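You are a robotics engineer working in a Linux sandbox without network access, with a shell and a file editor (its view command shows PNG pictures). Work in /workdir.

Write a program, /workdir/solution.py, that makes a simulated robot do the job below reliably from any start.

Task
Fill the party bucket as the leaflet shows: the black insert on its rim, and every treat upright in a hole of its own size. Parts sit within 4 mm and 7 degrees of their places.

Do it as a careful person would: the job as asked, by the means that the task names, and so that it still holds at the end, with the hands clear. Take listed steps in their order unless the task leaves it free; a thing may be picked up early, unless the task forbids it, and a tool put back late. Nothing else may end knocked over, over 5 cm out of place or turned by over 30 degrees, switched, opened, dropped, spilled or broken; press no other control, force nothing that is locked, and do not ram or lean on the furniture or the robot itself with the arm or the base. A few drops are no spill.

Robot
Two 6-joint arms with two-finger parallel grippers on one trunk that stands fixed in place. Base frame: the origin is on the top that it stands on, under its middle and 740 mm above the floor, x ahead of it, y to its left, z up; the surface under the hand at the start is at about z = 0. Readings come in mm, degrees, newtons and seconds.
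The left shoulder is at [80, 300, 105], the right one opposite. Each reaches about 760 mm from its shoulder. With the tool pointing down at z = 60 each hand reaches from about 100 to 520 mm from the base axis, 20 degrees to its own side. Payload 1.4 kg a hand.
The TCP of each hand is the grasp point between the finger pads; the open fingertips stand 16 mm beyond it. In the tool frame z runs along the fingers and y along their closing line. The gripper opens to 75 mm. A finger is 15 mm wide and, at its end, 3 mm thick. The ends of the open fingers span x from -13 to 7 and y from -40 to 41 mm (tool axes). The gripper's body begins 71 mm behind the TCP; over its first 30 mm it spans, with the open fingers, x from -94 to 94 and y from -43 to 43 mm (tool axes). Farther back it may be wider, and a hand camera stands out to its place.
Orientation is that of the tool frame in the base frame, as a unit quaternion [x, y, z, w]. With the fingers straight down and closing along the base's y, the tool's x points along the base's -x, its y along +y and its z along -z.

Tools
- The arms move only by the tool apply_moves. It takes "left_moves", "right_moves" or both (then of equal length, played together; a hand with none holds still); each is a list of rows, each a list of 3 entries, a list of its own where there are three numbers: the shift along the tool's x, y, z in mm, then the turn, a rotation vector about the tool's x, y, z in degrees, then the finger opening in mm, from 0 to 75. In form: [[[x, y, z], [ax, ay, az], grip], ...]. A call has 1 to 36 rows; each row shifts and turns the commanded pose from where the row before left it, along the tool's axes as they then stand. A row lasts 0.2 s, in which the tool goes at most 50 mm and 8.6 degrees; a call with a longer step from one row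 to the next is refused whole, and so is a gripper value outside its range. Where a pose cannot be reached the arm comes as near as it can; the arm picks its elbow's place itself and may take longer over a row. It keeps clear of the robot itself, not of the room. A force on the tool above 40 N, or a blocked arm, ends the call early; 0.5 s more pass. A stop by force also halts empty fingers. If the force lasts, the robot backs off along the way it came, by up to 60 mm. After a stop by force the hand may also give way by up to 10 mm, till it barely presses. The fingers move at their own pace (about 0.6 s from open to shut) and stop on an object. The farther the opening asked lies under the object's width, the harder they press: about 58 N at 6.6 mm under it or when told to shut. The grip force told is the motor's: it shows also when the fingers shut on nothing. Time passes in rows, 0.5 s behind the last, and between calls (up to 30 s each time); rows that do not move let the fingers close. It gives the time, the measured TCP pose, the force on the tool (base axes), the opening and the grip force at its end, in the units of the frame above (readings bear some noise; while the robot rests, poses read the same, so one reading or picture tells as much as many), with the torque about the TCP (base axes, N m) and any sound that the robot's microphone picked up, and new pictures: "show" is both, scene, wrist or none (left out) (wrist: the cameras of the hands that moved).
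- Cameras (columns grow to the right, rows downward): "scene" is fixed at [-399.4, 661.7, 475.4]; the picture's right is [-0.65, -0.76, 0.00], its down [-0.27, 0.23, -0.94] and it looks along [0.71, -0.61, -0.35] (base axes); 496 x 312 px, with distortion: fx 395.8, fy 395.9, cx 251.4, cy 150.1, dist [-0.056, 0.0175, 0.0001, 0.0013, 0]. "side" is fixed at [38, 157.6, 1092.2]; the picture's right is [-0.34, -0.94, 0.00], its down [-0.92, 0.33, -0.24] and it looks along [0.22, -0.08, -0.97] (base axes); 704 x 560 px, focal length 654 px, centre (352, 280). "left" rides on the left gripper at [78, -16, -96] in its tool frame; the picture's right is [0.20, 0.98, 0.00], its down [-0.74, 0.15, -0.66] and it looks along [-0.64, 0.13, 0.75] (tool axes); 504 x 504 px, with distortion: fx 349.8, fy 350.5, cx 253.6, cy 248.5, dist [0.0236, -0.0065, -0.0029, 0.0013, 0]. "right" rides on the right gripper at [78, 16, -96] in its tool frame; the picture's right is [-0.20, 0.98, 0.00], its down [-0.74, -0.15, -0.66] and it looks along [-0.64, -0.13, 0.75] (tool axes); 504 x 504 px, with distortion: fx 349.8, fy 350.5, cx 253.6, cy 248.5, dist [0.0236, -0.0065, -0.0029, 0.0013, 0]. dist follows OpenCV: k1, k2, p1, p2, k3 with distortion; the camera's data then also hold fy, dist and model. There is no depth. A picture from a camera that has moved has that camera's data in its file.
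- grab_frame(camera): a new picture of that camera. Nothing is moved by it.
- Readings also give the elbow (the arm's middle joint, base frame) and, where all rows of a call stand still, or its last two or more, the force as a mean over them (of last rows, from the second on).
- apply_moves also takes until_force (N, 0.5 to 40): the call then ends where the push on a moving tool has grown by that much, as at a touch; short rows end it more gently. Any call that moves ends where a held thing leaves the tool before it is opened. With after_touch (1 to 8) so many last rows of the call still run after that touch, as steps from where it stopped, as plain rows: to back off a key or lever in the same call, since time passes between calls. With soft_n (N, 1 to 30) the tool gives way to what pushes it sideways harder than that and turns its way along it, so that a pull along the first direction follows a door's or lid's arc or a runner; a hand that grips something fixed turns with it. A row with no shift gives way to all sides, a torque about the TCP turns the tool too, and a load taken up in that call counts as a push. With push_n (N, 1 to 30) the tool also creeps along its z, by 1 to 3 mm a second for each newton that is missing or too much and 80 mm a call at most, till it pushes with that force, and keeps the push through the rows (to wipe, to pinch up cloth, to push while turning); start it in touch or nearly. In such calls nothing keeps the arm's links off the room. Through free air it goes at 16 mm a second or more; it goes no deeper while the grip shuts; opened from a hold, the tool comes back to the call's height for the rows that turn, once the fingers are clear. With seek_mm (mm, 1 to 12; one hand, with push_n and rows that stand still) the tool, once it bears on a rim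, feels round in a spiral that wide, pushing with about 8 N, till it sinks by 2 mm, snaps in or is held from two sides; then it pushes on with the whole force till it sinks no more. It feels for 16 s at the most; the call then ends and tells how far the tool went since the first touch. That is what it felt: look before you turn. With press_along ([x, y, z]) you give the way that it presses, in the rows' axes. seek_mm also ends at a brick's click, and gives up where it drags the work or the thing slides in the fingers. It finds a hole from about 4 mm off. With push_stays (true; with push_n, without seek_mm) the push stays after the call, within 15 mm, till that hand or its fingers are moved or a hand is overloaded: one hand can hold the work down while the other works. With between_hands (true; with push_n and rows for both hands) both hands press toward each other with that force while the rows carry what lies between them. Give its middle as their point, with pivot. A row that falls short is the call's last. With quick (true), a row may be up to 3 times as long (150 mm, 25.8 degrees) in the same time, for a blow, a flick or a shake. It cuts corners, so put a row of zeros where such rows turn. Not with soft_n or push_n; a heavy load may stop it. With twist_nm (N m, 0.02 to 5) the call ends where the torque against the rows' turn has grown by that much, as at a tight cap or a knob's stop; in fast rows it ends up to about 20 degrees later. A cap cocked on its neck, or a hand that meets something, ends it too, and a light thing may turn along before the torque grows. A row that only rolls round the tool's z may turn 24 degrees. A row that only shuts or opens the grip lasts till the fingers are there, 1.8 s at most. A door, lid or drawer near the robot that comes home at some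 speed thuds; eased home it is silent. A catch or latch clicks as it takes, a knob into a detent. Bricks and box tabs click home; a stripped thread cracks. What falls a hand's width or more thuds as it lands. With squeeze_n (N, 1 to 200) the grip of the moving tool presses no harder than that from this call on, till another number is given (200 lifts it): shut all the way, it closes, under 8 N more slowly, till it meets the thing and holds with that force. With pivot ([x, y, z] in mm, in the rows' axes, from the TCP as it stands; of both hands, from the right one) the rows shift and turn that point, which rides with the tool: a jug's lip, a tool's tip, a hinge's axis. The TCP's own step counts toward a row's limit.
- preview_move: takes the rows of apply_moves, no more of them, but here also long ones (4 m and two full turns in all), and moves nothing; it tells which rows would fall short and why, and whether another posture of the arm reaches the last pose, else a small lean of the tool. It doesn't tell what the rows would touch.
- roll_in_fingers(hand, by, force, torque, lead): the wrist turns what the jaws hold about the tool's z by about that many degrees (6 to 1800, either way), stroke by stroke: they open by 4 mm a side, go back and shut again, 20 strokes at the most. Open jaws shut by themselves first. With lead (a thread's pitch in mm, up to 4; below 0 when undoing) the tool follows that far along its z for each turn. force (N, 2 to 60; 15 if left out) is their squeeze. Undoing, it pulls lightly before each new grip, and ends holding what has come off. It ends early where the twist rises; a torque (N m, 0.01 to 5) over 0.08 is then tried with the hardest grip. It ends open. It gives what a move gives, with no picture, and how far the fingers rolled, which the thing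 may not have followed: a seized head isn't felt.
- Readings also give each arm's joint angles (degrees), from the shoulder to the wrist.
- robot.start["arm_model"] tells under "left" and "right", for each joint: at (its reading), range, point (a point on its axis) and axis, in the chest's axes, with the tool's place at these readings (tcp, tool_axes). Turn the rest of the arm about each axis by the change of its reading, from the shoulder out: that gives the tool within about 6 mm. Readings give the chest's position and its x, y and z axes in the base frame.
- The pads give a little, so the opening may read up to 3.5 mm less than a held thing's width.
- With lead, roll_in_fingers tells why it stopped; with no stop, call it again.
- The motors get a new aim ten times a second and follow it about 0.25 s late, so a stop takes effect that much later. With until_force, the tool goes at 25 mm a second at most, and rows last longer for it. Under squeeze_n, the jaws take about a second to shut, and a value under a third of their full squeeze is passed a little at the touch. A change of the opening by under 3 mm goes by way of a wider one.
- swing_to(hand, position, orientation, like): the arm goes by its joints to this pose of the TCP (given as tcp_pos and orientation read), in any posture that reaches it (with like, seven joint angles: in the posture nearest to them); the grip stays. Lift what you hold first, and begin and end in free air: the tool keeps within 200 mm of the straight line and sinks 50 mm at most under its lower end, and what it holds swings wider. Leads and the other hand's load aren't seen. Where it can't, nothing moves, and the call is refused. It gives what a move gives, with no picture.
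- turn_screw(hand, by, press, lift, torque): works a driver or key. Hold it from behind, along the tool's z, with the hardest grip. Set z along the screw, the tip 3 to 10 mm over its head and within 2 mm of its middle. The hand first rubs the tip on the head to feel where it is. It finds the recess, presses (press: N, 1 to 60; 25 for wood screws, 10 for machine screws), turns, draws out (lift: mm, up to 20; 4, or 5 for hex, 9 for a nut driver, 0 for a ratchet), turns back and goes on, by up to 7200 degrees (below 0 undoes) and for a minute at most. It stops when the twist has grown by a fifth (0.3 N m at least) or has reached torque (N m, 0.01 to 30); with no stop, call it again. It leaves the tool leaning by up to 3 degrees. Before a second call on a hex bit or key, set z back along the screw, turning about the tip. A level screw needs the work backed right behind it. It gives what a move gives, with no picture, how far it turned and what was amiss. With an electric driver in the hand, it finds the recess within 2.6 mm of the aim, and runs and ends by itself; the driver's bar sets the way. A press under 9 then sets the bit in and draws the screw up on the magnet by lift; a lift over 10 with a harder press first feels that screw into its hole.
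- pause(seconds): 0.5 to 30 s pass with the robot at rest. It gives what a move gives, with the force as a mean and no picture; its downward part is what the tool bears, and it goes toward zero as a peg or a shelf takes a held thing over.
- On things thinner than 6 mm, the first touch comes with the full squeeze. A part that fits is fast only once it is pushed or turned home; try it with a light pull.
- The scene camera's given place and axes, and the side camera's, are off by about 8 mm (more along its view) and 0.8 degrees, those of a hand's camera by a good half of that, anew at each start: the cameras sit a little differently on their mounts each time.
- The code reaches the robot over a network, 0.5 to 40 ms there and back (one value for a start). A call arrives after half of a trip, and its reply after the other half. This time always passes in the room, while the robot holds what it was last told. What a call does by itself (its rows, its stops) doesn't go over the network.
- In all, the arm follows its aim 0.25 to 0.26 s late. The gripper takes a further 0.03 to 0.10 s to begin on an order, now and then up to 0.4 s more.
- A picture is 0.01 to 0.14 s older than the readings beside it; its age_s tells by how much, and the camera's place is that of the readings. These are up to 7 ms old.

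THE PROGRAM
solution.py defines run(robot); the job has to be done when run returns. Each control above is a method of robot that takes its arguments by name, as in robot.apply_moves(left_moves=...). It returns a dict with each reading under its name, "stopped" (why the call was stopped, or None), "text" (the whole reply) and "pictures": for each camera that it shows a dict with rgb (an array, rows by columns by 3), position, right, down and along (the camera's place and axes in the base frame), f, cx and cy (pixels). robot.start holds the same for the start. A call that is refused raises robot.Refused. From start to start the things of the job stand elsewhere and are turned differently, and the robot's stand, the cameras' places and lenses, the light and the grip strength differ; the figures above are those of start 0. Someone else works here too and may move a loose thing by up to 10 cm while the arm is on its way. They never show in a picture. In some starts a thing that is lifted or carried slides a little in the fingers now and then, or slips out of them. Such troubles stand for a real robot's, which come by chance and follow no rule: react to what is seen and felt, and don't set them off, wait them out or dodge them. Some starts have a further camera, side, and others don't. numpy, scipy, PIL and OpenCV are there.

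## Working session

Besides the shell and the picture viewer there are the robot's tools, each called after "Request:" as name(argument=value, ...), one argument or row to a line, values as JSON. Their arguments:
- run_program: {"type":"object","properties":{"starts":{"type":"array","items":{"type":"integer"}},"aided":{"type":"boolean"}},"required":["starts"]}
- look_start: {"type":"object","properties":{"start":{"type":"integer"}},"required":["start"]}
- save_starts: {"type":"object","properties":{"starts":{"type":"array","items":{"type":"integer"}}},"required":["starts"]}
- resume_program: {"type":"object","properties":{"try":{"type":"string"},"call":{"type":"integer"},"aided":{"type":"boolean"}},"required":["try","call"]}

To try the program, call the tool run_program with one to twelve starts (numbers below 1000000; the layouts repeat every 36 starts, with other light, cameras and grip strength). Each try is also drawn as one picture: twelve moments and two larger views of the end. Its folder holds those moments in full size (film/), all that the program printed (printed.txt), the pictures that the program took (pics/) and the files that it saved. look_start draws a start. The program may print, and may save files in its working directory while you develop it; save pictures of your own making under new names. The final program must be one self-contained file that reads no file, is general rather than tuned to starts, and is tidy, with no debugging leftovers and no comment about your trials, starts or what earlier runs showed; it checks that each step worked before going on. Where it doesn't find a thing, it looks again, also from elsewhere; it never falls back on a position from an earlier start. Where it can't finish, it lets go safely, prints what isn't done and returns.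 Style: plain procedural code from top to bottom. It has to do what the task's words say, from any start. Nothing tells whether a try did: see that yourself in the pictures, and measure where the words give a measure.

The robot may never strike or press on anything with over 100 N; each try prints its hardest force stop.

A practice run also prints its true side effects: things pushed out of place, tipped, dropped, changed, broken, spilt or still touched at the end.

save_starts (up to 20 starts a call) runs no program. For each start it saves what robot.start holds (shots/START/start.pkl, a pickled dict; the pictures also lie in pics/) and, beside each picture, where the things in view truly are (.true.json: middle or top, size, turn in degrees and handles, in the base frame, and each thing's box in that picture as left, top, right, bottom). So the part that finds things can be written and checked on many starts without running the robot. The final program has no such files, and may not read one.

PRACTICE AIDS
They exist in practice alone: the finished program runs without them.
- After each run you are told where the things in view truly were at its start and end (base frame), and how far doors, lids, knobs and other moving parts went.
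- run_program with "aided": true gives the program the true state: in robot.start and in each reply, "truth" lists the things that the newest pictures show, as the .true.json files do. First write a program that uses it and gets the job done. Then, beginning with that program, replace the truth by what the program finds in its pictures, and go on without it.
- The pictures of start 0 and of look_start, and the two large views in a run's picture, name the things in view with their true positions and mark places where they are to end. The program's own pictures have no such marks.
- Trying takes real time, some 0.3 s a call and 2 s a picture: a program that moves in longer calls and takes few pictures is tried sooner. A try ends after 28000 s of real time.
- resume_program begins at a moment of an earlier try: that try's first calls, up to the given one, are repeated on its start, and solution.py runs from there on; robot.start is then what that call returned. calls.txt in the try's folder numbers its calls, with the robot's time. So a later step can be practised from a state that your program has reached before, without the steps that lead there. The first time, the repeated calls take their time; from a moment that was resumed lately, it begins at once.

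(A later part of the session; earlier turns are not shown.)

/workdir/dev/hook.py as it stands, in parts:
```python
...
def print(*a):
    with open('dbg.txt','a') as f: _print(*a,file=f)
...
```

View /workdir/runs/030_start275/film.png

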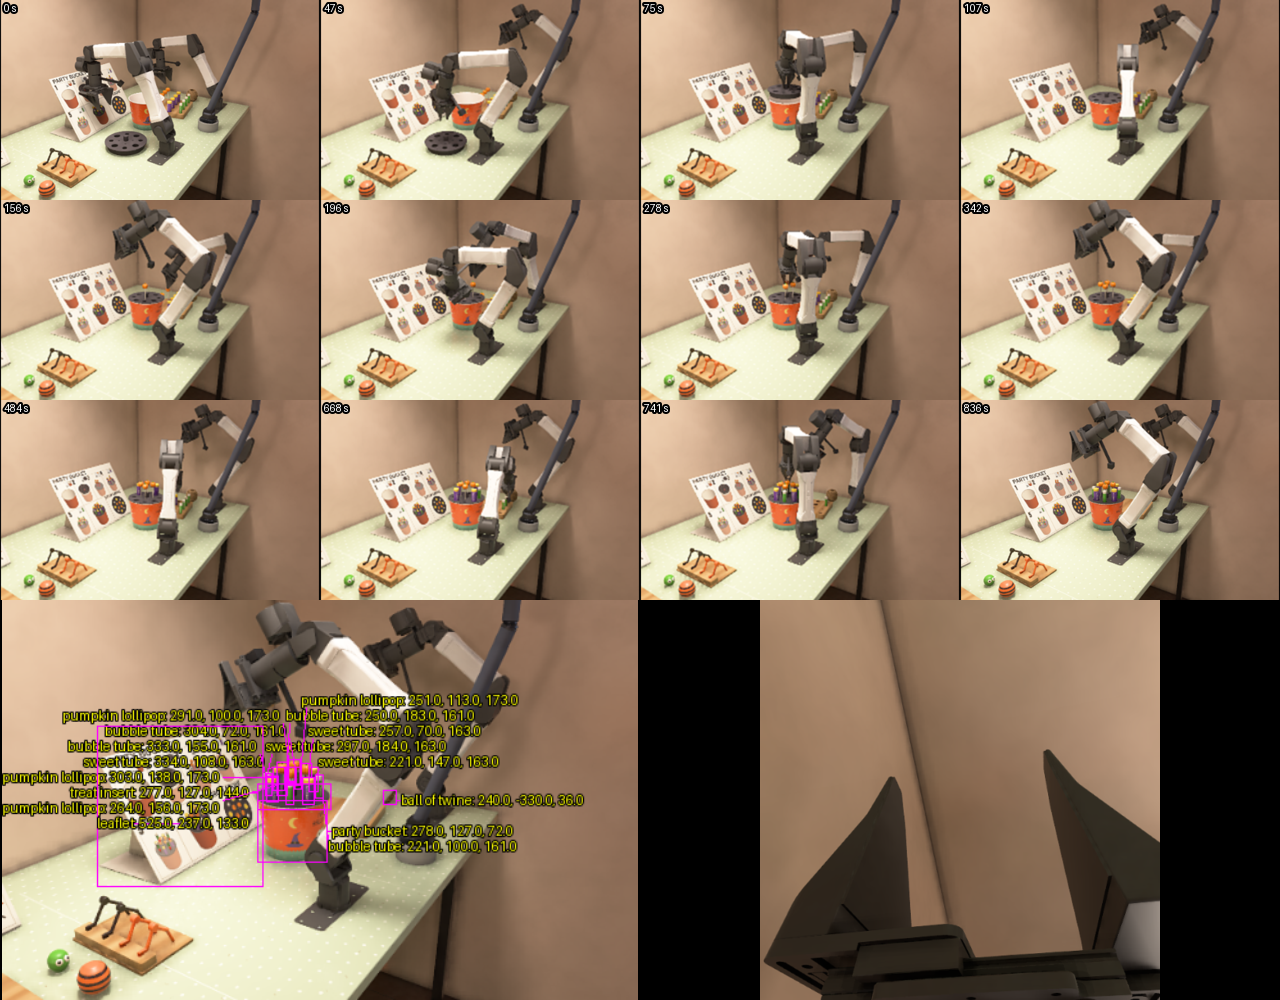

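```bash
cd /workdir/dev && cat > meas.py <<'EOF'
import numpy as np
# bucket xy, insert xy + turn, sweets, bubbles, lollipops (end of run 030)
D={285:[215,-88,214,-88,126,166,-124,262,-52,250,-136,179,-40,275,-97,205,-149,153,-79,223,-27,186,-85,245,-92,219,-61,209,-114],
321:[214,-90,213,-90,130,167,-129,259,-51,251,-135,175,-44,275,-95,208,-152,218,-28,152,-85,186,-89,213,-119,214,-61,241,-94],
262:[242,74,242,72,-113,265,128,297,49,186,95,220,17,266,16,300,96,219,130,185,49,217,62,233,101,268,82,255,44],
272:[255,132,254,133,-141,292,87,216,179,301,170,207,95,261,195,316,127,193,139,248,72,256,161,225,137,282,128,250,102],
279:[251,132,250,132,-137,206,91,291,88,209,176,294,172,247,70,188,134,312,129,253,193,251,160,249,103,278,132,223,133],
286:[249,126,248,125,-115,195,151,223,71,303,100,273,179,306,146,269,66,227,183,190,104,278,135,240,151,259,99,221,117],
269:[276,-185,276,-186,-80,286,-246,217,-197,335,-176,266,-127,327,-222,312,-135,241,-237,225,-151,294,-164,299,-203,257,-209,251,-168],
253:[333,130,332,130,-121,363,182,384,100,281,161,302,78,317,190,392,145,272,114,347,70,340,100,362,138,327,158,306,125],
257:[269,119,268,119,-149,319,150,299,68,216,88,238,170,253,59,208,135,328,105,283,179,240,124,295,111,276,146,261,92],
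275:[278,127,277,127,-109,334,108,221,147,297,184,257,70,221,100,304,72,333,155,250,183,303,138,291,100,264,156,251,113]}
for s,d in D.items():
    b,c,yaw=complex(*d[:2]),complex(*d[2:4]),d[4]; p=np.array(d[5:]).reshape(3,4,2)@(1,1j); o=[]
    for q,r,a in zip(p,(60,62,29),(0,45,45)):
        h=c+r*np.exp(1j*np.radians(yaw+a+90*np.arange(4))); e=abs(q[:,None]-h); assert len(set(e.argmin(1)))==4; o.append(e.min(1).max().round(1))
    print(s,'insert',round(abs(b-c),1),'sweet/bubble/lollipop worst',*o)
EOF
python3 meas.py; cat ../src/d_search.py | sed -n 1,400p
```

```text
285 insert 1.0 sweet/bubble/lollipop worst 0.9 0.7 2.7
321 insert 1.0 sweet/bubble/lollipop worst 1.1 0.9 2.5
262 insert 2.0 sweet/bubble/lollipop worst 1.5 1.7 2.8
272 insert 1.4 sweet/bubble/lollipop worst 0.8 0.8 2.4
279 insert 1.0 sweet/bubble/lollipop worst 0.9 1.3 2.0
286 insert 1.4 sweet/bubble/lollipop worst 1.5 0.8 2.8
269 insert 1.0 sweet/bubble/lollipop worst 1.0 0.6 2.5
253 insert 1.0 sweet/bubble/lollipop worst 1.1 1.0 2.9
257 insert 1.0 sweet/bubble/lollipop worst 1.0 1.0 2.0
275 insert 1.0 sweet/bubble/lollipop worst 0.9 0.9 2.9
# ---------------------------------------------------------------- searching a picture

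FAR = (30, 30, 20, 14, 9, 5, 3)  # how far from its guess, in pixels, an edge is looked for in each round
CELL, TILE = 5, 20  # the search grid's step in mm, and the cells that share one outline


def contrast(shot, to_camera, kind, pose, shifts=np.zeros((1, 3))):
    """How well the picture shows such a thing at the pose moved by each shift, from -1 to 1."""
    pose = to_camera @ pose
    if pose[2, 3] < 60 or norm(pose[:2, 3]) > pose[2, 3] + 100:
        return np.zeros(len(shifts))
    edges = edges_of(shot, [part for part in SHAPES[kind] if part.hole is None], pose, 10)
    edges = only(edges, edges.colours.any(1))
    step = pixels_and_normals(shot, edges, pose)[1] * (5 if kind in TREATS else 11) * shot.lens["f"] / norm(pose[:3, 3])
    pixels = project(shot, moved(pose, edges.points) + (shifts @ to_camera[:3, :3].T)[:, None])
    fall = ((sample(shot.soft, pixels - step) - sample(shot.soft, pixels + step)) * edges.colours).sum(-1)
    shown = in_picture(shot, pixels) & (sample(shot.hidden, pixels) == 0)
    return (np.clip(fall / 0.3, -1, 1) * shown).sum(1) / max(len(edges.points), 1)


def contrast_map(shot, to_camera, kind, pose, corner, tiles):
    """The contrast over a square grid of places on the table, indexed by x and y."""
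    steps = CELL * (np.arange(TILE) - TILE // 2)
    shifts = np.stack(np.meshgrid(steps, steps, [0], indexing="ij"), -1).reshape(-1, 3)
    middles = CELL * (TILE * np.arange(tiles) + TILE // 2)
    return np.block([[contrast(shot, to_camera, kind, frame((x, y, 0)) @ pose, shifts).reshape(TILE, TILE)
                      for y in corner[1] + middles] for x in corner[0] + middles])


def best_places(scores, turns, corner, count):
    """The best distinct poses, with their scores, from one map for each of the turns."""
    scores, places = np.array(scores), []
    for _ in range(count):
        k, i, j = np.unravel_index(scores.argmax(), scores.shape)
        places.append((scores[k, i, j], frame((corner[0] + CELL * i, corner[1] + CELL * j, 0)) @ turns[k]))
        scores[apart(turns[k], turns)[1] < 14, max(i - 5, 0):i + 6, max(j - 5, 0):j + 6] = -1
    return places


def guesses(job, shot, thing, centre, tiles):
    """Where the bucket, the insert or the block may stand near the centre, the likeliest first."""
    to_camera, corner = inv(camera_pose(job, shot.side)), np.asarray(centre)[:2] - CELL * TILE * tiles / 2
    if thing is job.block:
        treats = riders(job, thing)[1:]
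        maps = {kind: np.pad(contrast_map(shot, to_camera, kind, frame((0, 0, BLOCK_FLOOR)), corner, tiles), 30)
                for kind in {treat.kind for treat in treats}}
        turns, size = spin(np.arange(0, 360, 3.0)), TILE * tiles
        scores = np.zeros((len(turns), size, size))
        for treat in treats:
            for k, (i, j) in enumerate(np.rint((turns @ treat.nominal)[:, :2, 3] / CELL).astype(int) + 30):
                scores[k] += maps[treat.kind][i:i + size, j:j + size] / len(treats)
        places = [((score + contrast(shot, to_camera, "block", pose)[0]) / 2, pose)
                  for score, pose in best_places(scores, turns, corner, 40)]
    else:
        parts = [(thing.kind, np.eye(4))]
        if job.insert.parent is thing:
            parts.append(("insert", job.insert.nominal))
        scores = np.mean([contrast_map(shot, to_camera, kind, pose, corner, tiles) for kind, pose in parts], axis=0)
        places = best_places([scores], spin([0.0]), corner, 3)
    return [pose for score, pose in sorted(places, key=lambda place: -place[0])[:3] if score > 0.15]


def best_turn(job, shot, state):
    """The turn of the insert, but for quarter turns, at which its holes and its treats agree best with the picture."""
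    to_camera, pose = inv(camera_pose(job, shot.side, state)), poses(job, state)[id(job.insert)]
    treats = riders(job, job.insert)[1:]
    turns, scores = np.arange(0, 360 if treats else 90, 2.0), []
    for turned in pose @ spin(turns):
        edges = edges_of(shot, SHAPES["insert"], to_camera @ turned, 4)
        edges = only(edges, edges.is_hole)
        pixels, normals = pixels_and_normals(shot, edges, to_camera @ turned)
        inside, outside = sample(shot.logs, np.stack([pixels - 2.5 * normals, pixels + 2.5 * normals]))
        shown = in_picture(shot, pixels) & (sample(shot.hidden, pixels[None])[0] == 0)
        score = (np.clip((outside - inside).mean(1) / 0.2, -1, 1) * shown).sum() / max(len(shown), 1)
        by_treats = sum(contrast(shot, to_camera, treat.kind, turned @ treat.nominal)[0] for treat in treats)
        scores.append(score + by_treats / 4)
    return turns[np.argmax(scores)]


def snapshot(job):
    return job.state.copy(), job.covariance.copy(), [dict(vars(thing)) for thing in job.things]


def restore(job, saved):
    job.state, job.covariance = saved[0].copy(), saved[1].copy()
    for thing, fields in zip(job.things, saved[2]):
        vars(thing).update(fields)


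def keep_best(job, finds):
    """Restore the best of several (worth, snapshot) pairs."""
    restore(job, max(finds, key=lambda find: find[0])[1])


def agrees(things):
    """Whether the latest fit showed the things, taken together, where it put them."""
    counts = np.array([thing.seen.count * (3 if thing.kind in TREATS else 1) for thing in things])
    share = np.average([thing.seen.share for thing in things], weights=[thing.seen.count + 1e-6 for thing in things])
    holes = [thing.seen.holes for thing in things if thing.kind == "insert" and thing.seen.hole_count > 40]
    return counts.sum() > 60 and share > (0.4 if things[0].kind in TREATS else 0.55) and min(holes, default=1) > 0.4


def evidence(things):
    """How much the latest fit speaks for the things being there."""
    return sum(thing.seen.count * (thing.seen.share - 0.5) for thing in things)


def locate(job, shot, thing, centre, tiles):
    """Search a picture for the bucket, the insert or the block, and keep the best that is found."""
    saved, things, finds = snapshot(job), riders(job, thing), []
    before = pose_of(job, thing) if was_seen(thing) else None
    placed_by_guess = [each for each in things if each.kind not in TREATS or thing is job.block]
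    for guess in guesses(job, shot, thing, centre, tiles):
        assume(job, thing, None, guess, ON_TABLE)
        start = fit(job, shot, placed_by_guess, FAR, holes=False).state
        place = poses(job, start)[id(thing)]
        place = frame(place[:3, 3] * (1, 1, 0), turn_of(place) * (0, 0, 1))
        if thing is job.block:
            turns = np.array([0, 180])
        else:
            turns = best_turn(job, shot, start) + np.arange(0, 360, 90) if job.insert in things else np.zeros(1)
        start[thing.state] = 0
        for pose in place @ spin(turns):
            assume(job, thing, None, pose, ON_TABLE)
            result = fit(job, shot, things, start=start)
            if agrees(things) and result.surprise < 8:
                adopt(job, result)
                finds.append((evidence(things) - (0 if before is None else apart(before, pose)[1] / 6), snapshot(job)))
            restore(job, saved)
        if finds:
            keep_best(job, finds)
            across = moved(pose_of(job, thing), SHAPES[thing.kind][0].points)[:, 1]
            job.width = {"left": max(job.width["left"], across.max()), "right": max(job.width["right"], -across.min())}
            return True
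    return False


def locate_on_rim(job, shot):
    """Search a picture for the insert where it may have fallen into the bucket's mouth, flat or askew."""
    insert, bucket, seat_pose, finds = job.insert, job.bucket, frame((0, 0, INSERT_SEAT)), []
    without = snapshot(job)
    assume(job, insert, bucket, seat_pose, ASKEW)
    saved = snapshot(job) if locate(job, shot, bucket, pose_of(job, bucket)[:3, 3], 2) else None
    for tilt in np.vstack([np.zeros(3), circle(12, 0, count=6)]) if saved else ():
        restore(job, saved)
        assume(job, insert, bucket, seat_pose, ASKEW)
        start = job.state.copy()
        start[insert.state] = (0, 0, norm(tilt), *tilt)
        start = fit(job, shot, [bucket, insert], FAR[2:], start, holes=False).state
        turn = spin(best_turn(job, shot, start))
        insert.nominal = seat_pose @ turn
        start[insert.state] = (start[insert.state].reshape(2, 3) @ turn[:3, :3]).ravel()
        adopt(job, fit(job, shot, [bucket, insert], start=start))
        if agrees([insert]) and insert.seen.hole_count > 40:
            finds.append((evidence([insert]) + insert.seen.hole_count * insert.seen.holes, snapshot(job)))
    keep_best(job, finds or [(0, without)])


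def lying_guesses(job, shot, treat, centre):
    """Where a treat may lie or stand on the table, the block or the insert, as poses of its coloured part's middle."""
    to_camera, kind, places = inv(camera_pose(job, shot.side)), TREATS[treat.kind], []
    shot = SimpleNamespace(**{**vars(shot), "hidden": shot.hidden.copy()})
    for other in filter(known, job.treats):
        for part in SHAPES[other.kind] if other.kind == treat.kind else ():
            points = moved(to_camera @ pose_of(job, other), part.points)
            if points[:, 2].min() > 5:
                hide(shot, points)
    stable = frame((0, 0, GRIP_WIDTH[treat.kind] / 2), (0, 90 - kind.slope, 0))[None]
    if treat.kind != "lollipop":  # a tube looks different from each direction, and may land on its foot
        stable = np.vstack([spin(np.arange(0, 360, 15.0)) @ stable, frame([(0, 0, kind.middle)])])
    for middle, tiles in ((centre, 5), (pose_of(job, job.block)[:2, 3], 3), (pose_of(job, job.insert)[:2, 3], 2)):
        level, corner = level_at(job, middle) * (tiles < 5), np.asarray(middle) - CELL * TILE * tiles / 2
        poses_here = raised(stable, level)
        scores = [contrast_map(shot, to_camera, treat.kind, pose @ frame((0, 0, -kind.middle)), corner, tiles)
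                  for pose in poses_here]
        places += [(score, pose) for score, pose in best_places(scores, poses_here, corner, 6)
                   if level_at(job, pose[:, 3]) == level]
    return [pose for score, pose in sorted(places, key=lambda place: -place[0])[:4] if score > 0.2]


def best_direction(job, shot, treat, pose):
    """The pose of a lying treat, turned about the middle of its coloured part till its whole outline fits best."""
    to_camera, pivot = inv(camera_pose(job, shot.side)), frame(pose[:3] @ (0, 0, TREATS[treat.kind].middle, 1))
    turned, scores = pivot @ spin(np.arange(0, 360, 5.0)) @ inv(pivot) @ pose, []
    for seen_as in to_camera @ turned:
        edges = edges_of(shot, SHAPES[treat.kind], seen_as, 4)
        pixels = project(shot, moved(seen_as, edges.points))
        shown = in_picture(shot, pixels) & (sample(shot.hidden, pixels[None])[0] == 0)
        scores.append((measure(shot, edges, seen_as, 4)[1] * shown).mean())
    return turned[np.argmax(scores)]


def locate_treat(job, shot, treat, centre):
    """Search a picture for a dropped treat, in the free holes and lying about, and keep the best that is found."""
    saved, finds = snapshot(job), []

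    def weigh(reaches):
        result = fit(job, shot, [treat], reaches)
        if treat.seen.count > 25 and treat.seen.share > 0.6 and result.surprise < 5:
            adopt(job, result)
            finds.append((evidence([treat]) * (1 if treat.hole is None else 1.3), snapshot(job)))
        restore(job, saved)

    for holder, number in itertools.product((job.insert, job.block), range(4)):
        if (treat.kind, number) not in filled_holes(job, holder):
            seat(job, treat, holder, number, LET_GO)
            weigh((9, 5, 3, 2, 2))
    for guess in lying_guesses(job, shot, treat, centre):
        assume(job, treat, None, guess @ frame((0, 0, -TREATS[treat.kind].middle)), LYING, TREATS[treat.kind].middle)
        pose = poses(job, fit(job, shot, [treat], (9, 5, 3)).state)[id(treat)]
        assume(job, treat, None, best_direction(job, shot, treat, pose), LYING, TREATS[treat.kind].middle)
        weigh((9, 5, 3, 2, 2))
    if finds:
        keep_best(job, finds)


def catch(job, shot, things):
    """Try many states that the filter allows, for things that aren't seen near their expected place."""
    states = job.random.multivariate_normal(job.state, 2 * job.covariance, 600, check_valid="ignore", method="eigh")
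    camera, expected, drawn = camera_pose(job, shot.side), poses(job), poses(job, states)
    back = camera @ inv(camera_pose(job, shot.side, states))
    scores = sum(contrast(shot, inv(camera), thing.kind, expected[id(thing)],
                          (back @ drawn[id(thing)] - expected[id(thing)])[:, :3, 3]) for thing in things)
    result = fit(job, shot, things, FAR[1:] + (2, 2), states[scores.argmax()])
    if agrees(things) and result.surprise < 8:
        adopt(job, result)
    else:
        fit(job, shot, things, (2,))


def observe(job, shot):
    """Improve the estimate by a picture, leaving out what doesn't agree with it."""
    for thing in filter(known, job.things):
        if thing.parent in ("left", "right"):
            loosen(job, thing, CREEP, GRIP_HEIGHT[thing.kind])
        else:
            loosen(job, thing, WOBBLE if thing.kind in TREATS else DRIFT)
    groups = [riders(job, thing) for thing in filter(known, job.things) if thing is root_of(thing)]
    trusted, doubted = groups, []
    while trusted:
        result = fit(job, shot, sum(trusted, []))
        wrong = [group for group in trusted if any(thing.seen.count for thing in group) and not agrees(group)]
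        if not wrong:
            adopt(job, result)
            for group in filter(agrees, trusted):
                group[0].doubted = False
            break
        trusted, doubted = [group for group in trusted if not any(group is each for each in wrong)], doubted + wrong
    for group in doubted:
        if group[0].parent != shot.side and sum(thing.seen.count for thing in group) > 20:
            catch(job, shot, group)
```

Request:
run_program(
  starts=[288,290,294,297,301,304,307,313,316,320,323,306],
)

```text
start 288: the program ran to its end; ended at 786 s after 486 calls; force stops 0; side effects: none; picture: runs/031_start288/film.png
truly, at the start (base frame, mm): party bucket middle [310.0, 128.0, 72.0], turned 179.0 degrees; treat insert middle [261.0, 354.0, 25.0], turned -80.0 degrees; sweet tube middle [325.0, -22.0, 45.0], turned 46.0 degrees; sweet tube middle [313.0, -79.0, 45.0], turned 83.0 degrees; sweet tube middle [302.0, -136.0, 45.0], turned 120.0 degrees; sweet tube middle [290.0, -192.0, 45.0], turned 157.0 degrees; bubble tube middle [262.0, -9.0, 43.0], turned -102.0 degrees; bubble tube middle [251.0, -66.0, 43.0], turned -65.0 degrees; bubble tube middle [239.0, -123.0, 43.0], turned -28.0 degrees; bubble tube middle [227.0, -180.0, 43.0], turned 9.0 degrees; pumpkin lollipop middle [387.0, -36.0, 54.0], turned -166.0 degrees; pumpkin lollipop middle [377.0, -93.0, 54.0], turned -129.0 degrees; pumpkin lollipop middle [366.0, -149.0, 54.0], turned -92.0 degrees; pumpkin lollipop middle [355.0, -205.0, 54.0], turned -55.0 degrees; ball of twine middle [271.0, -342.0, 36.0], turned -78.0 degrees; leaflet middle [581.0, 288.0, 133.0], turned -86.0 degrees
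truly, at the end (base frame, mm): party bucket middle [310.0, 128.0, 72.0], turned 180.0 degrees; treat insert middle [309.0, 127.0, 144.0], turned -137.0 degrees; sweet tube middle [351.0, 83.0, 163.0], turned 11.0 degrees; sweet tube middle [268.0, 171.0, 163.0], turned 108.0 degrees; sweet tube middle [353.0, 168.0, 163.0], turned 168.0 degrees; sweet tube middle [266.0, 85.0, 163.0], turned 167.0 degrees; bubble tube middle [308.0, 65.0, 161.0], turned -91.0 degrees; bubble tube middle [247.0, 129.0, 161.0], turned -10.0 degrees; bubble tube middle [371.0, 126.0, 161.0], turned 35.0 degrees; bubble tube middle [311.0, 189.0, 161.0], turned 5.0 degrees; pumpkin lollipop middle [338.0, 126.0, 173.0], turned -170.0 degrees; pumpkin lollipop middle [280.0, 126.0, 173.0], turned -81.0 degrees; pumpkin lollipop middle [311.0, 158.0, 173.0], turned -66.0 degrees; pumpkin lollipop middle [309.0, 100.0, 173.0], turned -15.0 degrees; ball of twine middle [271.0, -342.0, 36.0], turned -78.0 degrees; treat block middle [307.0, -107.0, 13.0], turned -102.0 degrees
The insert is on the rim and every treat stands in its hole.

start 290: the program ran to its end; ended at 809 s after 511 calls; force stops 0; side effects: none; picture: runs/031_start290/film.png
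truly, at the start (base frame, mm): party bucket middle [318.0, 125.0, 72.0], turned -180.0 degrees; treat insert middle [336.0, 354.0, 25.0], turned -72.0 degrees; sweet tube middle [355.0, -19.0, 45.0], turned 53.0 degrees; sweet tube middle [350.0, -77.0, 45.0], turned 90.0 degrees; sweet tube middle [345.0, -135.0, 45.0], turned 127.0 degrees; sweet tube middle [340.0, -192.0, 45.0], turned 164.0 degrees; bubble tube middle [291.0, -14.0, 43.0], turned -95.0 degrees; bubble tube middle [286.0, -71.0, 43.0], turned -58.0 degrees; bubble tube middle [281.0, -129.0, 43.0], turned -21.0 degrees; bubble tube middle [276.0, -187.0, 43.0], turned 16.0 degrees; pumpkin lollipop middle [418.0, -26.0, 54.0], turned -159.0 degrees; pumpkin lollipop middle [414.0, -84.0, 54.0], turned -122.0 degrees; pumpkin lollipop middle [410.0, -141.0, 54.0], turned -85.0 degrees; pumpkin lollipop middle [405.0, -198.0, 54.0], turned -48.0 degrees; ball of twine middle [255.0, -286.0, 36.0], turned -85.0 degrees; leaflet middle [593.0, 396.0, 133.0], turned -98.0 degrees
truly, at the end (base frame, mm): party bucket middle [320.0, 122.0, 72.0], turned -180.0 degrees; treat insert middle [319.0, 122.0, 144.0], turned -117.0 degrees; sweet tube middle [373.0, 94.0, 163.0], turned 16.0 degrees; sweet tube middle [346.0, 175.0, 163.0], turned 97.0 degrees; sweet tube middle [265.0, 150.0, 163.0], turned 149.0 degrees; sweet tube middle [292.0, 68.0, 163.0], turned -149.0 degrees; bubble tube middle [260.0, 103.0, 161.0], turned -117.0 degrees; bubble tube middle [338.0, 63.0, 161.0], turned -66.0 degrees; bubble tube middle [378.0, 141.0, 161.0], turned 46.0 degrees; bubble tube middle [300.0, 181.0, 161.0], turned 15.0 degrees; pumpkin lollipop middle [345.0, 129.0, 173.0], turned -166.0 degrees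; pumpkin lollipop middle [310.0, 148.0, 173.0], turned -108.0 degrees; pumpkin lollipop middle [326.0, 96.0, 173.0], turned -71.0 degrees; pumpkin lollipop middle [292.0, 111.0, 173.0], turned -2.0 degrees; ball of twine middle [255.0, -286.0, 36.0], turned -85.0 degrees; treat block middle [347.0, -106.0, 13.0], turned -95.0 degrees
The insert is on the rim and every treat stands in its hole.

start 294: the program ran to its end; ended at 840 s after 504 calls; force stops 0; side effects: none; picture: runs/031_start294/film.png
truly, at the start (base frame, mm): party bucket middle [300.0, 139.0, 72.0], turned 177.0 degrees; treat insert middle [307.0, 392.0, 25.0], turned -86.0 degrees; sweet tube middle [345.0, -46.0, 45.0], turned 52.0 degrees; sweet tube middle [339.0, -104.0, 45.0], turned 89.0 degrees; sweet tube middle [333.0, -162.0, 45.0], turned 126.0 degrees; sweet tube middle [327.0, -219.0, 45.0], turned 163.0 degrees; bubble tube middle [282.0, -39.0, 43.0], turned -96.0 degrees; bubble tube middle [275.0, -97.0, 43.0], turned -59.0 degrees; bubble tube middle [269.0, -155.0, 43.0], turned -22.0 degrees; bubble tube middle [263.0, -212.0, 43.0], turned 15.0 degrees; pumpkin lollipop middle [408.0, -55.0, 54.0], turned -160.0 degrees; pumpkin lollipop middle [403.0, -112.0, 54.0], turned -123.0 degrees; pumpkin lollipop middle [398.0, -169.0, 54.0], turned -86.0 degrees; pumpkin lollipop middle [392.0, -226.0, 54.0], turned -49.0 degrees; leaflet middle [549.0, 266.0, 133.0], turned -93.0 degrees; ball of twine middle [264.0, -330.0, 36.0], turned -117.0 degrees
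truly, at the end (base frame, mm): party bucket middle [304.0, 140.0, 72.0], turned 178.0 degrees; treat insert middle [303.0, 141.0, 144.0], turned -141.0 degrees; sweet tube middle [350.0, 178.0, 163.0], turned 85.0 degrees; sweet tube middle [341.0, 94.0, 163.0], turned 97.0 degrees; sweet tube middle [265.0, 188.0, 163.0], turned 171.0 degrees; sweet tube middle [257.0, 102.0, 163.0], turned -159.0 degrees; bubble tube middle [242.0, 147.0, 161.0], turned -51.0 degrees; bubble tube middle [365.0, 135.0, 161.0], turned -7.0 degrees; bubble tube middle [310.0, 203.0, 161.0], turned -29.0 degrees; bubble tube middle [297.0, 79.0, 161.0], turned 45.0 degrees; pumpkin lollipop middle [300.0, 113.0, 173.0], turned -175.0 degrees; pumpkin lollipop middle [276.0, 142.0, 173.0], turned -116.0 degrees; pumpkin lollipop middle [333.0, 138.0, 173.0], turned -71.0 degrees; pumpkin lollipop middle [308.0, 170.0, 173.0], turned -27.0 degrees; ball of twine middle [264.0, -330.0, 36.0], turned -117.0 degrees; leaflet middle [549.0, 266.0, 133.0], turned -93.0 degrees
Trouble: the lollipop didn't enter its hole.
The insert is on the rim and every treat stands in its hole.

start 297: the program ran to its end; ended at 843 s after 490 calls; force stops 0; side effects: none; picture: runs/031_start297/film.png
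truly, at the start (base frame, mm): party bucket middle [330.0, 144.0, 72.0], turned -175.0 degrees; treat insert middle [320.0, 381.0, 25.0], turned -61.0 degrees; sweet tube middle [253.0, -24.0, 45.0], turned 41.0 degrees; sweet tube middle [236.0, -80.0, 45.0], turned 78.0 degrees; sweet tube middle [219.0, -135.0, 45.0], turned 115.0 degrees; sweet tube middle [202.0, -191.0, 45.0], turned 152.0 degrees; bubble tube middle [191.0, -6.0, 43.0], turned -107.0 degrees; bubble tube middle [175.0, -61.0, 43.0], turned -70.0 degrees; bubble tube middle [158.0, -117.0, 43.0], turned -33.0 degrees; bubble tube middle [141.0, -172.0, 43.0], turned 4.0 degrees; pumpkin lollipop middle [313.0, -44.0, 54.0], turned -171.0 degrees; pumpkin lollipop middle [298.0, -100.0, 54.0], turned -134.0 degrees; pumpkin lollipop middle [282.0, -155.0, 54.0], turned -97.0 degrees; pumpkin lollipop middle [266.0, -209.0, 54.0], turned -60.0 degrees; ball of twine middle [273.0, -299.0, 36.0], turned -87.0 degrees; leaflet middle [575.0, 335.0, 133.0], turned -85.0 degrees
truly, at the end (base frame, mm): party bucket middle [330.0, 144.0, 72.0], turned -174.0 degrees; treat insert middle [329.0, 145.0, 144.0], turned -100.0 degrees; sweet tube middle [318.0, 85.0, 163.0], turned 56.0 degrees; sweet tube middle [388.0, 135.0, 163.0], turned 121.0 degrees; sweet tube middle [270.0, 155.0, 163.0], turned 152.0 degrees; sweet tube middle [339.0, 203.0, 163.0], turned -171.0 degrees; bubble tube middle [380.0, 180.0, 161.0], turned -10.0 degrees; bubble tube middle [293.0, 195.0, 161.0], turned -33.0 degrees; bubble tube middle [278.0, 109.0, 161.0], turned 56.0 degrees; bubble tube middle [364.0, 94.0, 161.0], turned 26.0 degrees; pumpkin lollipop middle [314.0, 167.0, 173.0], turned -141.0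 degrees; pumpkin lollipop middle [345.0, 121.0, 173.0], turned -105.0 degrees; pumpkin lollipop middle [352.0, 160.0, 173.0], turned -46.0 degrees; pumpkin lollipop middle [303.0, 129.0, 173.0], turned -60.0 degrees; ball of twine middle [273.0, -299.0, 36.0], turned -87.0 degrees; leaflet middle [575.0, 335.0, 133.0], turned -85.0 degrees
Trouble: the bubble tube didn't enter its hole.
The insert is on the rim and every treat stands in its hole.

start 301: the program ran to its end; ended at 769 s after 496 calls; force stops 0; side effects: none; picture: runs/031_start301/film.png
truly, at the start (base frame, mm): party bucket middle [310.0, 120.0, 72.0], turned -180.0 degrees; treat insert middle [247.0, 345.0, 25.0], turned -104.0 degrees; sweet tube middle [394.0, -35.0, 45.0], turned 45.0 degrees; sweet tube middle [381.0, -91.0, 45.0], turned 82.0 degrees; sweet tube middle [368.0, -148.0, 45.0], turned 119.0 degrees; sweet tube middle [355.0, -204.0, 45.0], turned 156.0 degrees; bubble tube middle [332.0, -20.0, 43.0], turned -103.0 degrees; bubble tube middle [319.0, -77.0, 43.0], turned -66.0 degrees; bubble tube middle [305.0, -133.0, 43.0], turned -29.0 degrees; bubble tube middle [292.0, -190.0, 43.0], turned 8.0 degrees; pumpkin lollipop middle [456.0, -51.0, 54.0], turned -167.0 degrees; pumpkin lollipop middle [444.0, -107.0, 54.0], turned -130.0 degrees; pumpkin lollipop middle [432.0, -163.0, 54.0], turned -93.0 degrees; pumpkin lollipop middle [419.0, -219.0, 54.0], turned -56.0 degrees; ball of twine middle [328.0, -353.0, 36.0], turned -108.0 degrees; leaflet middle [554.0, 329.0, 133.0], turned -100.0 degrees
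truly, at the end (base frame, mm): party bucket middle [307.0, 115.0, 72.0], turned -178.0 degrees; treat insert middle [306.0, 114.0, 144.0], turned -175.0 degrees; sweet tube middle [246.0, 109.0, 163.0], turned 17.0 degrees; sweet tube middle [366.0, 119.0, 163.0], turned 70.0 degrees; sweet tube middle [301.0, 174.0, 163.0], turned 99.0 degrees; sweet tube middle [312.0, 54.0, 163.0], turned -171.0 degrees; bubble tube middle [267.0, 67.0, 161.0], turned -92.0 degrees; bubble tube middle [354.0, 75.0, 161.0], turned -56.0 degrees; bubble tube middle [259.0, 154.0, 161.0], turned -5.0 degrees; bubble tube middle [346.0, 162.0, 161.0], turned 19.0 degrees; pumpkin lollipop middle [330.0, 95.0, 173.0], turned -141.0 degrees; pumpkin lollipop middle [324.0, 135.0, 173.0], turned -103.0 degrees; pumpkin lollipop middle [289.0, 94.0, 173.0], turned -53.0 degrees; pumpkin lollipop middle [285.0, 135.0, 173.0], turned -2.0 degrees; ball of twine middle [328.0, -353.0, 36.0], turned -108.0 degrees; leaflet middle [554.0, 329.0, 133.0], turned -100.0 degrees
The insert is on the rim and every treat stands in its hole.

start 304: the program ran to its end; ended at 784 s after 485 calls; force stops 0; side effects: none; picture: runs/031_start304/film.png
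truly, at the start (base frame, mm): party bucket middle [308.0, 141.0, 72.0], turned -171.0 degrees; treat insert middle [323.0, 403.0, 25.0], turned -63.0 degrees; sweet tube middle [255.0, -32.0, 45.0], turned 49.0 degrees; sweet tube middle [246.0, -89.0, 45.0], turned 86.0 degrees; sweet tube middle [238.0, -146.0, 45.0], turned 123.0 degrees; sweet tube middle [229.0, -204.0, 45.0], turned 160.0 degrees; bubble tube middle [192.0, -22.0, 43.0], turned -99.0 degrees; bubble tube middle [183.0, -79.0, 43.0], turned -62.0 degrees; bubble tube middle [174.0, -137.0, 43.0], turned -25.0 degrees; bubble tube middle [165.0, -194.0, 43.0], turned 12.0 degrees; pumpkin lollipop middle [318.0, -43.0, 54.0], turned -163.0 degrees; pumpkin lollipop middle [310.0, -101.0, 54.0], turned -126.0 degrees; pumpkin lollipop middle [302.0, -157.0, 54.0], turned -89.0 degrees; pumpkin lollipop middle [294.0, -213.0, 54.0], turned -52.0 degrees; ball of twine middle [299.0, -323.0, 36.0], turned -79.0 degrees; leaflet middle [573.0, 189.0, 133.0], turned -95.0 degrees
truly, at the end (base frame, mm): party bucket middle [303.0, 144.0, 72.0], turned -168.0 degrees; treat insert middle [302.0, 144.0, 144.0], turned -93.0 degrees; sweet tube middle [242.0, 147.0, 163.0], turned 70.0 degrees; sweet tube middle [362.0, 141.0, 163.0], turned 158.0 degrees; sweet tube middle [298.0, 84.0, 163.0], turned 143.0 degrees; sweet tube middle [305.0, 204.0, 163.0], turned -179.0 degrees; bubble tube middle [256.0, 103.0, 161.0], turned -161.0 degrees; bubble tube middle [343.0, 98.0, 161.0], turned -35.0 degrees; bubble tube middle [260.0, 191.0, 161.0], turned 10.0 degrees; bubble tube middle [348.0, 185.0, 161.0], turned 24.0 degrees; pumpkin lollipop middle [323.0, 121.0, 173.0], turned -157.0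 degrees; pumpkin lollipop middle [284.0, 167.0, 173.0], turned -92.0 degrees; pumpkin lollipop middle [282.0, 123.0, 173.0], turned -90.0 degrees; pumpkin lollipop middle [322.0, 163.0, 173.0], turned -7.0 degrees; ball of twine middle [299.0, -323.0, 36.0], turned -79.0 degrees; treat block middle [242.0, -118.0, 13.0], turned -99.0 degrees
Trouble: the insert has been moved.
The insert is on the rim and every treat stands in its hole.

start 307: the program ran to its end; ended at 952 s after 538 calls; force stops 0; side effects: none; picture: runs/031_start307/film.png
truly, at the start (base frame, mm): party bucket middle [314.0, 183.0, 72.0], turned -150.0 degrees; treat insert middle [288.0, 385.0, 25.0], turned -87.0 degrees; sweet tube middle [280.0, -42.0, 45.0], turned 56.0 degrees; sweet tube middle [278.0, -100.0, 45.0], turned 93.0 degrees; sweet tube middle [276.0, -158.0, 45.0], turned 130.0 degrees; sweet tube middle [274.0, -216.0, 45.0], turned 167.0 degrees; bubble tube middle [216.0, -40.0, 43.0], turned -92.0 degrees; bubble tube middle [214.0, -98.0, 43.0], turned -55.0 degrees; bubble tube middle [212.0, -156.0, 43.0], turned -18.0 degrees; bubble tube middle [210.0, -214.0, 43.0], turned 19.0 degrees; pumpkin lollipop middle [344.0, -46.0, 54.0], turned -156.0 degrees; pumpkin lollipop middle [343.0, -104.0, 54.0], turned -119.0 degrees; pumpkin lollipop middle [342.0, -161.0, 54.0], turned -82.0 degrees; pumpkin lollipop middle [340.0, -218.0, 54.0], turned -45.0 degrees; ball of twine middle [231.0, -308.0, 36.0], turned -74.0 degrees; leaflet middle [589.0, 380.0, 133.0], turned -96.0 degrees
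truly, at the end (base frame, mm): party bucket middle [313.0, 183.0, 72.0], turned -150.0 degrees; treat insert middle [312.0, 184.0, 144.0], turned -132.0 degrees; sweet tube middle [353.0, 229.0, 163.0], turned 106.0 degrees; sweet tube middle [357.0, 143.0, 163.0], turned 120.0 degrees; sweet tube middle [268.0, 225.0, 163.0], turned 165.0 degrees; sweet tube middle [272.0, 140.0, 163.0], turned -165.0 degrees; bubble tube middle [315.0, 123.0, 161.0], turned -109.0 degrees; bubble tube middle [374.0, 187.0, 161.0], turned 17.0 degrees; bubble tube middle [251.0, 181.0, 161.0], turned 40.0 degrees; bubble tube middle [309.0, 246.0, 161.0], turned 24.0 degrees; pumpkin lollipop middle [313.0, 214.0, 173.0], turned -91.0 degrees; pumpkin lollipop middle [340.0, 186.0, 173.0], turned -84.0 degrees; pumpkin lollipop middle [285.0, 183.0, 173.0], turned -18.0 degrees; pumpkin lollipop middle [315.0, 155.0, 173.0], turned -3.0 degrees; ball of twine middle [231.0, -308.0, 36.0], turned -74.0 degrees; treat block middle [277.0, -129.0, 13.0], turned -92.0 degrees
Trouble: the insert has been moved.
Trouble: the lollipop didn't enter its hole.
Trouble: the sweet tube didn't enter its hole.
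The insert is on the rim and every treat stands in its hole.

start 313: the program ran to its end; ended at 856 s after 517 calls; force stops 0; side effects: none; picture: runs/031_start313/film.png
truly, at the start (base frame, mm): party bucket middle [336.0, 152.0, 72.0], turned -163.0 degrees; treat insert middle [288.0, 373.0, 25.0], turned -90.0 degrees; sweet tube middle [433.0, -44.0, 45.0], turned 27.0 degrees; sweet tube middle [403.0, -94.0, 45.0], turned 64.0 degrees; sweet tube middle [373.0, -143.0, 45.0], turned 101.0 degrees; sweet tube middle [343.0, -193.0, 45.0], turned 138.0 degrees; bubble tube middle [378.0, -11.0, 43.0], turned -121.0 degrees; bubble tube middle [348.0, -61.0, 43.0], turned -84.0 degrees; bubble tube middle [318.0, -110.0, 43.0], turned -47.0 degrees; bubble tube middle [288.0, -160.0, 43.0], turned -10.0 degrees; pumpkin lollipop middle [486.0, -78.0, 54.0], turned 175.0 degrees; pumpkin lollipop middle [458.0, -129.0, 54.0], turned -148.0 degrees; pumpkin lollipop middle [429.0, -178.0, 54.0], turned -111.0 degrees; pumpkin lollipop middle [399.0, -227.0, 54.0], turned -74.0 degrees; leaflet middle [574.0, 302.0, 133.0], turned -95.0 degrees; ball of twine middle [244.0, -326.0, 36.0], turned -98.0 degrees
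truly, at the end (base frame, mm): party bucket middle [329.0, 156.0, 72.0], turned -162.0 degrees; treat insert middle [327.0, 156.0, 144.0], turned -135.0 degrees; sweet tube middle [370.0, 113.0, 163.0], turned 29.0 degrees; sweet tube middle [284.0, 198.0, 163.0], turned 66.0 degrees; sweet tube middle [369.0, 198.0, 163.0], turned 89.0 degrees; sweet tube middle [285.0, 113.0, 163.0], turned 177.0 degrees; bubble tube middle [389.0, 156.0, 161.0], turned -90.0 degrees; bubble tube middle [328.0, 94.0, 161.0], turned -46.0 degrees; bubble tube middle [327.0, 218.0, 161.0], turned -15.0 degrees; bubble tube middle [265.0, 156.0, 161.0], turned 44.0 degrees; pumpkin lollipop middle [355.0, 157.0, 173.0], turned -162.0 degrees; pumpkin lollipop middle [325.0, 184.0, 173.0], turned -135.0 degrees; pumpkin lollipop middle [327.0, 129.0, 173.0], turned -79.0 degrees; pumpkin lollipop middle [300.0, 155.0, 173.0], turned -29.0 degrees; ball of twine middle [244.0, -326.0, 36.0], turned -98.0 degrees; leaflet middle [574.0, 302.0, 133.0], turned -95.0 degrees
Trouble: the sweet tube didn't enter its hole.
The insert is on the rim and every treat stands in its hole.

start 316: the program ran to its end; ended at 739 s after 502 calls; force stops 0; side effects: none; picture: runs/031_start316/film.png
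truly, at the start (base frame, mm): party bucket middle [278.0, 130.0, 72.0], turned 176.0 degrees; treat insert middle [247.0, 357.0, 25.0], turned -68.0 degrees; sweet tube middle [270.0, -1.0, 45.0], turned 58.0 degrees; sweet tube middle [270.0, -59.0, 45.0], turned 95.0 degrees; sweet tube middle [270.0, -117.0, 45.0], turned 132.0 degrees; sweet tube middle [269.0, -175.0, 45.0], turned 169.0 degrees; bubble tube middle [206.0, 0.0, 43.0], turned -90.0 degrees; bubble tube middle [206.0, -58.0, 43.0], turned -53.0 degrees; bubble tube middle [206.0, -116.0, 43.0], turned -16.0 degrees; bubble tube middle [205.0, -174.0, 43.0], turned 21.0 degrees; pumpkin lollipop middle [334.0, -3.0, 54.0], turned -154.0 degrees; pumpkin lollipop middle [335.0, -61.0, 54.0], turned -117.0 degrees; pumpkin lollipop middle [335.0, -118.0, 54.0], turned -80.0 degrees; pumpkin lollipop middle [335.0, -174.0, 54.0], turned -43.0 degrees; ball of twine middle [275.0, -356.0, 36.0], turned -96.0 degrees; leaflet middle [581.0, 211.0, 133.0], turned -83.0 degrees
truly, at the end (base frame, mm): party bucket middle [277.0, 131.0, 72.0], turned 176.0 degrees; treat insert middle [276.0, 131.0, 144.0], turned -149.0 degrees; sweet tube middle [224.0, 100.0, 163.0], turned 67.0 degrees; sweet tube middle [307.0, 80.0, 163.0], turned 103.0 degrees; sweet tube middle [327.0, 161.0, 163.0], turned 171.0 degrees; sweet tube middle [246.0, 182.0, 163.0], turned -174.0 degrees; bubble tube middle [261.0, 70.0, 161.0], turned -89.0 degrees; bubble tube middle [336.0, 115.0, 161.0], turned 0.0 degrees; bubble tube middle [216.0, 146.0, 161.0], turned 38.0 degrees; bubble tube middle [291.0, 191.0, 161.0], turned 20.0 degrees; pumpkin lollipop middle [270.0, 105.0, 173.0], turned -146.0 degrees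; pumpkin lollipop middle [302.0, 124.0, 173.0], turned -108.0 degrees; pumpkin lollipop middle [249.0, 137.0, 173.0], turned -41.0 degrees; pumpkin lollipop middle [283.0, 159.0, 173.0], turned -20.0 degrees; ball of twine middle [275.0, -356.0, 36.0], turned -96.0 degrees; leaflet middle [581.0, 211.0, 133.0], turned -83.0 degrees
The insert is on the rim and every treat stands in its hole.

start 320: the program ran to its end; ended at 777 s after 489 calls; force stops 0; side effects: none; picture: runs/031_start320/film.png
truly, at the start (base frame, mm): party bucket middle [264.0, 129.0, 72.0], turned -164.0 degrees; treat insert middle [273.0, 375.0, 25.0], turned -101.0 degrees; sweet tube middle [281.0, -27.0, 45.0], turned 51.0 degrees; sweet tube middle [273.0, -84.0, 45.0], turned 88.0 degrees; sweet tube middle [266.0, -142.0, 45.0], turned 125.0 degrees; sweet tube middle [258.0, -199.0, 45.0], turned 162.0 degrees; bubble tube middle [217.0, -19.0, 43.0], turned -97.0 degrees; bubble tube middle [210.0, -76.0, 43.0], turned -60.0 degrees; bubble tube middle [202.0, -134.0, 43.0], turned -23.0 degrees; bubble tube middle [195.0, -191.0, 43.0], turned 14.0 degrees; pumpkin lollipop middle [344.0, -37.0, 54.0], turned -161.0 degrees; pumpkin lollipop middle [337.0, -94.0, 54.0], turned -124.0 degrees; pumpkin lollipop middle [331.0, -151.0, 54.0], turned -87.0 degrees; pumpkin lollipop middle [324.0, -207.0, 54.0], turned -50.0 degrees; ball of twine middle [248.0, -300.0, 36.0], turned -109.0 degrees; leaflet middle [546.0, 445.0, 133.0], turned -81.0 degrees
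truly, at the end (base frame, mm): party bucket middle [263.0, 127.0, 72.0], turned -161.0 degrees; treat insert middle [264.0, 126.0, 144.0], turned -162.0 degrees; sweet tube middle [320.0, 144.0, 163.0], turned 61.0 degrees; sweet tube middle [245.0, 182.0, 163.0], turned 121.0 degrees; sweet tube middle [282.0, 69.0, 163.0], turned 119.0 degrees; sweet tube middle [207.0, 107.0, 163.0], turned 171.0 degrees; bubble tube middle [235.0, 70.0, 161.0], turned -96.0 degrees; bubble tube middle [208.0, 154.0, 161.0], turned -27.0 degrees; bubble tube middle [291.0, 181.0, 161.0], turned 24.0 degrees; bubble tube middle [319.0, 98.0, 161.0], turned 61.0 degrees; pumpkin lollipop middle [277.0, 150.0, 173.0], turned -145.0 degrees; pumpkin lollipop middle [289.0, 113.0, 173.0], turned -137.0 degrees; pumpkin lollipop middle [237.0, 137.0, 173.0], turned -62.0 degrees; pumpkin lollipop middle [250.0, 100.0, 173.0], turned -3.0 degrees; ball of twine middle [248.0, -300.0, 36.0], turned -109.0 degrees; treat block middle [269.0, -113.0, 13.0], turned -97.0 degrees
The insert is on the rim and every treat stands in its hole.

start 323: the program ran to its end; ended at 766 s after 483 calls; force stops 0; side effects: none; picture: runs/031_start323/film.png
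truly, at the start (base frame, mm): party bucket middle [266.0, 121.0, 72.0], turned -174.0 degrees; treat insert middle [239.0, 338.0, 25.0], turned -100.0 degrees; sweet tube middle [279.0, -34.0, 45.0], turned 56.0 degrees; sweet tube middle [277.0, -92.0, 45.0], turned 93.0 degrees; sweet tube middle [275.0, -150.0, 45.0], turned 130.0 degrees; sweet tube middle [273.0, -208.0, 45.0], turned 167.0 degrees; bubble tube middle [215.0, -32.0, 43.0], turned -92.0 degrees; bubble tube middle [213.0, -90.0, 43.0], turned -55.0 degrees; bubble tube middle [211.0, -148.0, 43.0], turned -18.0 degrees; bubble tube middle [209.0, -206.0, 43.0], turned 19.0 degrees; pumpkin lollipop middle [342.0, -38.0, 54.0], turned -156.0 degrees; pumpkin lollipop middle [342.0, -96.0, 54.0], turned -119.0 degrees; pumpkin lollipop middle [340.0, -153.0, 54.0], turned -82.0 degrees; pumpkin lollipop middle [339.0, -210.0, 54.0], turned -45.0 degrees; ball of twine middle [262.0, -324.0, 36.0], turned -119.0 degrees; treat block middle [276.0, -121.0, 13.0], turned -92.0 degrees
truly, at the end (base frame, mm): party bucket middle [265.0, 123.0, 72.0], turned -173.0 degrees; treat insert middle [264.0, 124.0, 144.0], turned -174.0 degrees; sweet tube middle [258.0, 184.0, 163.0], turned 49.0 degrees; sweet tube middle [271.0, 64.0, 163.0], turned 79.0 degrees; sweet tube middle [324.0, 131.0, 163.0], turned -162.0 degrees; sweet tube middle [205.0, 117.0, 163.0], turned 175.0 degrees; bubble tube middle [226.0, 75.0, 161.0], turned -62.0 degrees; bubble tube middle [313.0, 85.0, 161.0], turned -24.0 degrees; bubble tube middle [216.0, 163.0, 161.0], turned -10.0 degrees; bubble tube middle [303.0, 172.0, 161.0], turned 50.0 degrees; pumpkin lollipop middle [242.0, 140.0, 173.0], turned -171.0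 degrees; pumpkin lollipop middle [286.0, 108.0, 173.0], turned -115.0 degrees; pumpkin lollipop middle [281.0, 145.0, 173.0], turned -28.0 degrees; pumpkin lollipop middle [247.0, 101.0, 173.0], turned 3.0 degrees; ball of twine middle [262.0, -324.0, 36.0], turned -119.0 degrees; treat block middle [276.0, -121.0, 13.0], turned -92.0 degrees
The insert is on the rim and every treat stands in its hole.

start 306: the program ran to its end; ended at 757 s after 458 calls; force stops 0; side effects: none; picture: runs/031_start306/film.png
truly, at the start (base frame, mm): party bucket middle [293.0, -175.0, 72.0], turned 153.0 degrees; treat insert middle [192.0, 54.0, 25.0], turned -79.0 degrees; sweet tube middle [406.0, -331.0, 45.0], turned 42.0 degrees; sweet tube middle [390.0, -387.0, 45.0], turned 79.0 degrees; sweet tube middle [375.0, -443.0, 45.0], turned 116.0 degrees; sweet tube middle [359.0, -499.0, 45.0], turned 153.0 degrees; bubble tube middle [344.0, -314.0, 43.0], turned -106.0 degrees; bubble tube middle [329.0, -370.0, 43.0], turned -69.0 degrees; bubble tube middle [313.0, -426.0, 43.0], turned -32.0 degrees; bubble tube middle [298.0, -482.0, 43.0], turned 5.0 degrees; pumpkin lollipop middle [467.0, -350.0, 54.0], turned -170.0 degrees; pumpkin lollipop middle [453.0, -406.0, 54.0], turned -133.0 degrees; pumpkin lollipop middle [438.0, -461.0, 54.0], turned -96.0 degrees; pumpkin lollipop middle [423.0, -516.0, 54.0], turned -59.0 degrees; long leg middle [369.0, 306.0, 37.0], turned -90.0 degrees; long leg middle [323.0, 306.0, 37.0], turned -90.0 degrees
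truly, at the end (base frame, mm): party bucket middle [293.0, -174.0, 72.0], turned 152.0 degrees; treat insert middle [293.0, -174.0, 144.0], turned -125.0 degrees; sweet tube middle [342.0, -208.0, 163.0], turned 75.0 degrees; sweet tube middle [244.0, -139.0, 163.0], turned 127.0 degrees; sweet tube middle [259.0, -223.0, 163.0], turned 149.0 degrees; sweet tube middle [328.0, -125.0, 163.0], turned -129.0 degrees; bubble tube middle [304.0, -235.0, 161.0], turned -87.0 degrees; bubble tube middle [283.0, -113.0, 161.0], turned -52.0 degrees; bubble tube middle [355.0, -164.0, 161.0], turned 1.0 degrees; bubble tube middle [232.0, -185.0, 161.0], turned 61.0 degrees; pumpkin lollipop middle [320.0, -169.0, 173.0], turned -152.0 degrees; pumpkin lollipop middle [290.0, -147.0, 173.0], turned -84.0 degrees; pumpkin lollipop middle [298.0, -201.0, 173.0], turned -77.0 degrees; pumpkin lollipop middle [267.0, -179.0, 173.0], turned -4.0 degrees; short leg middle [277.0, 314.0, 35.0], turned -90.0 degrees; long leg middle [323.0, 306.0, 37.0], turned -90.0 degrees
The insert is on the rim and every treat stands in its hole.
```

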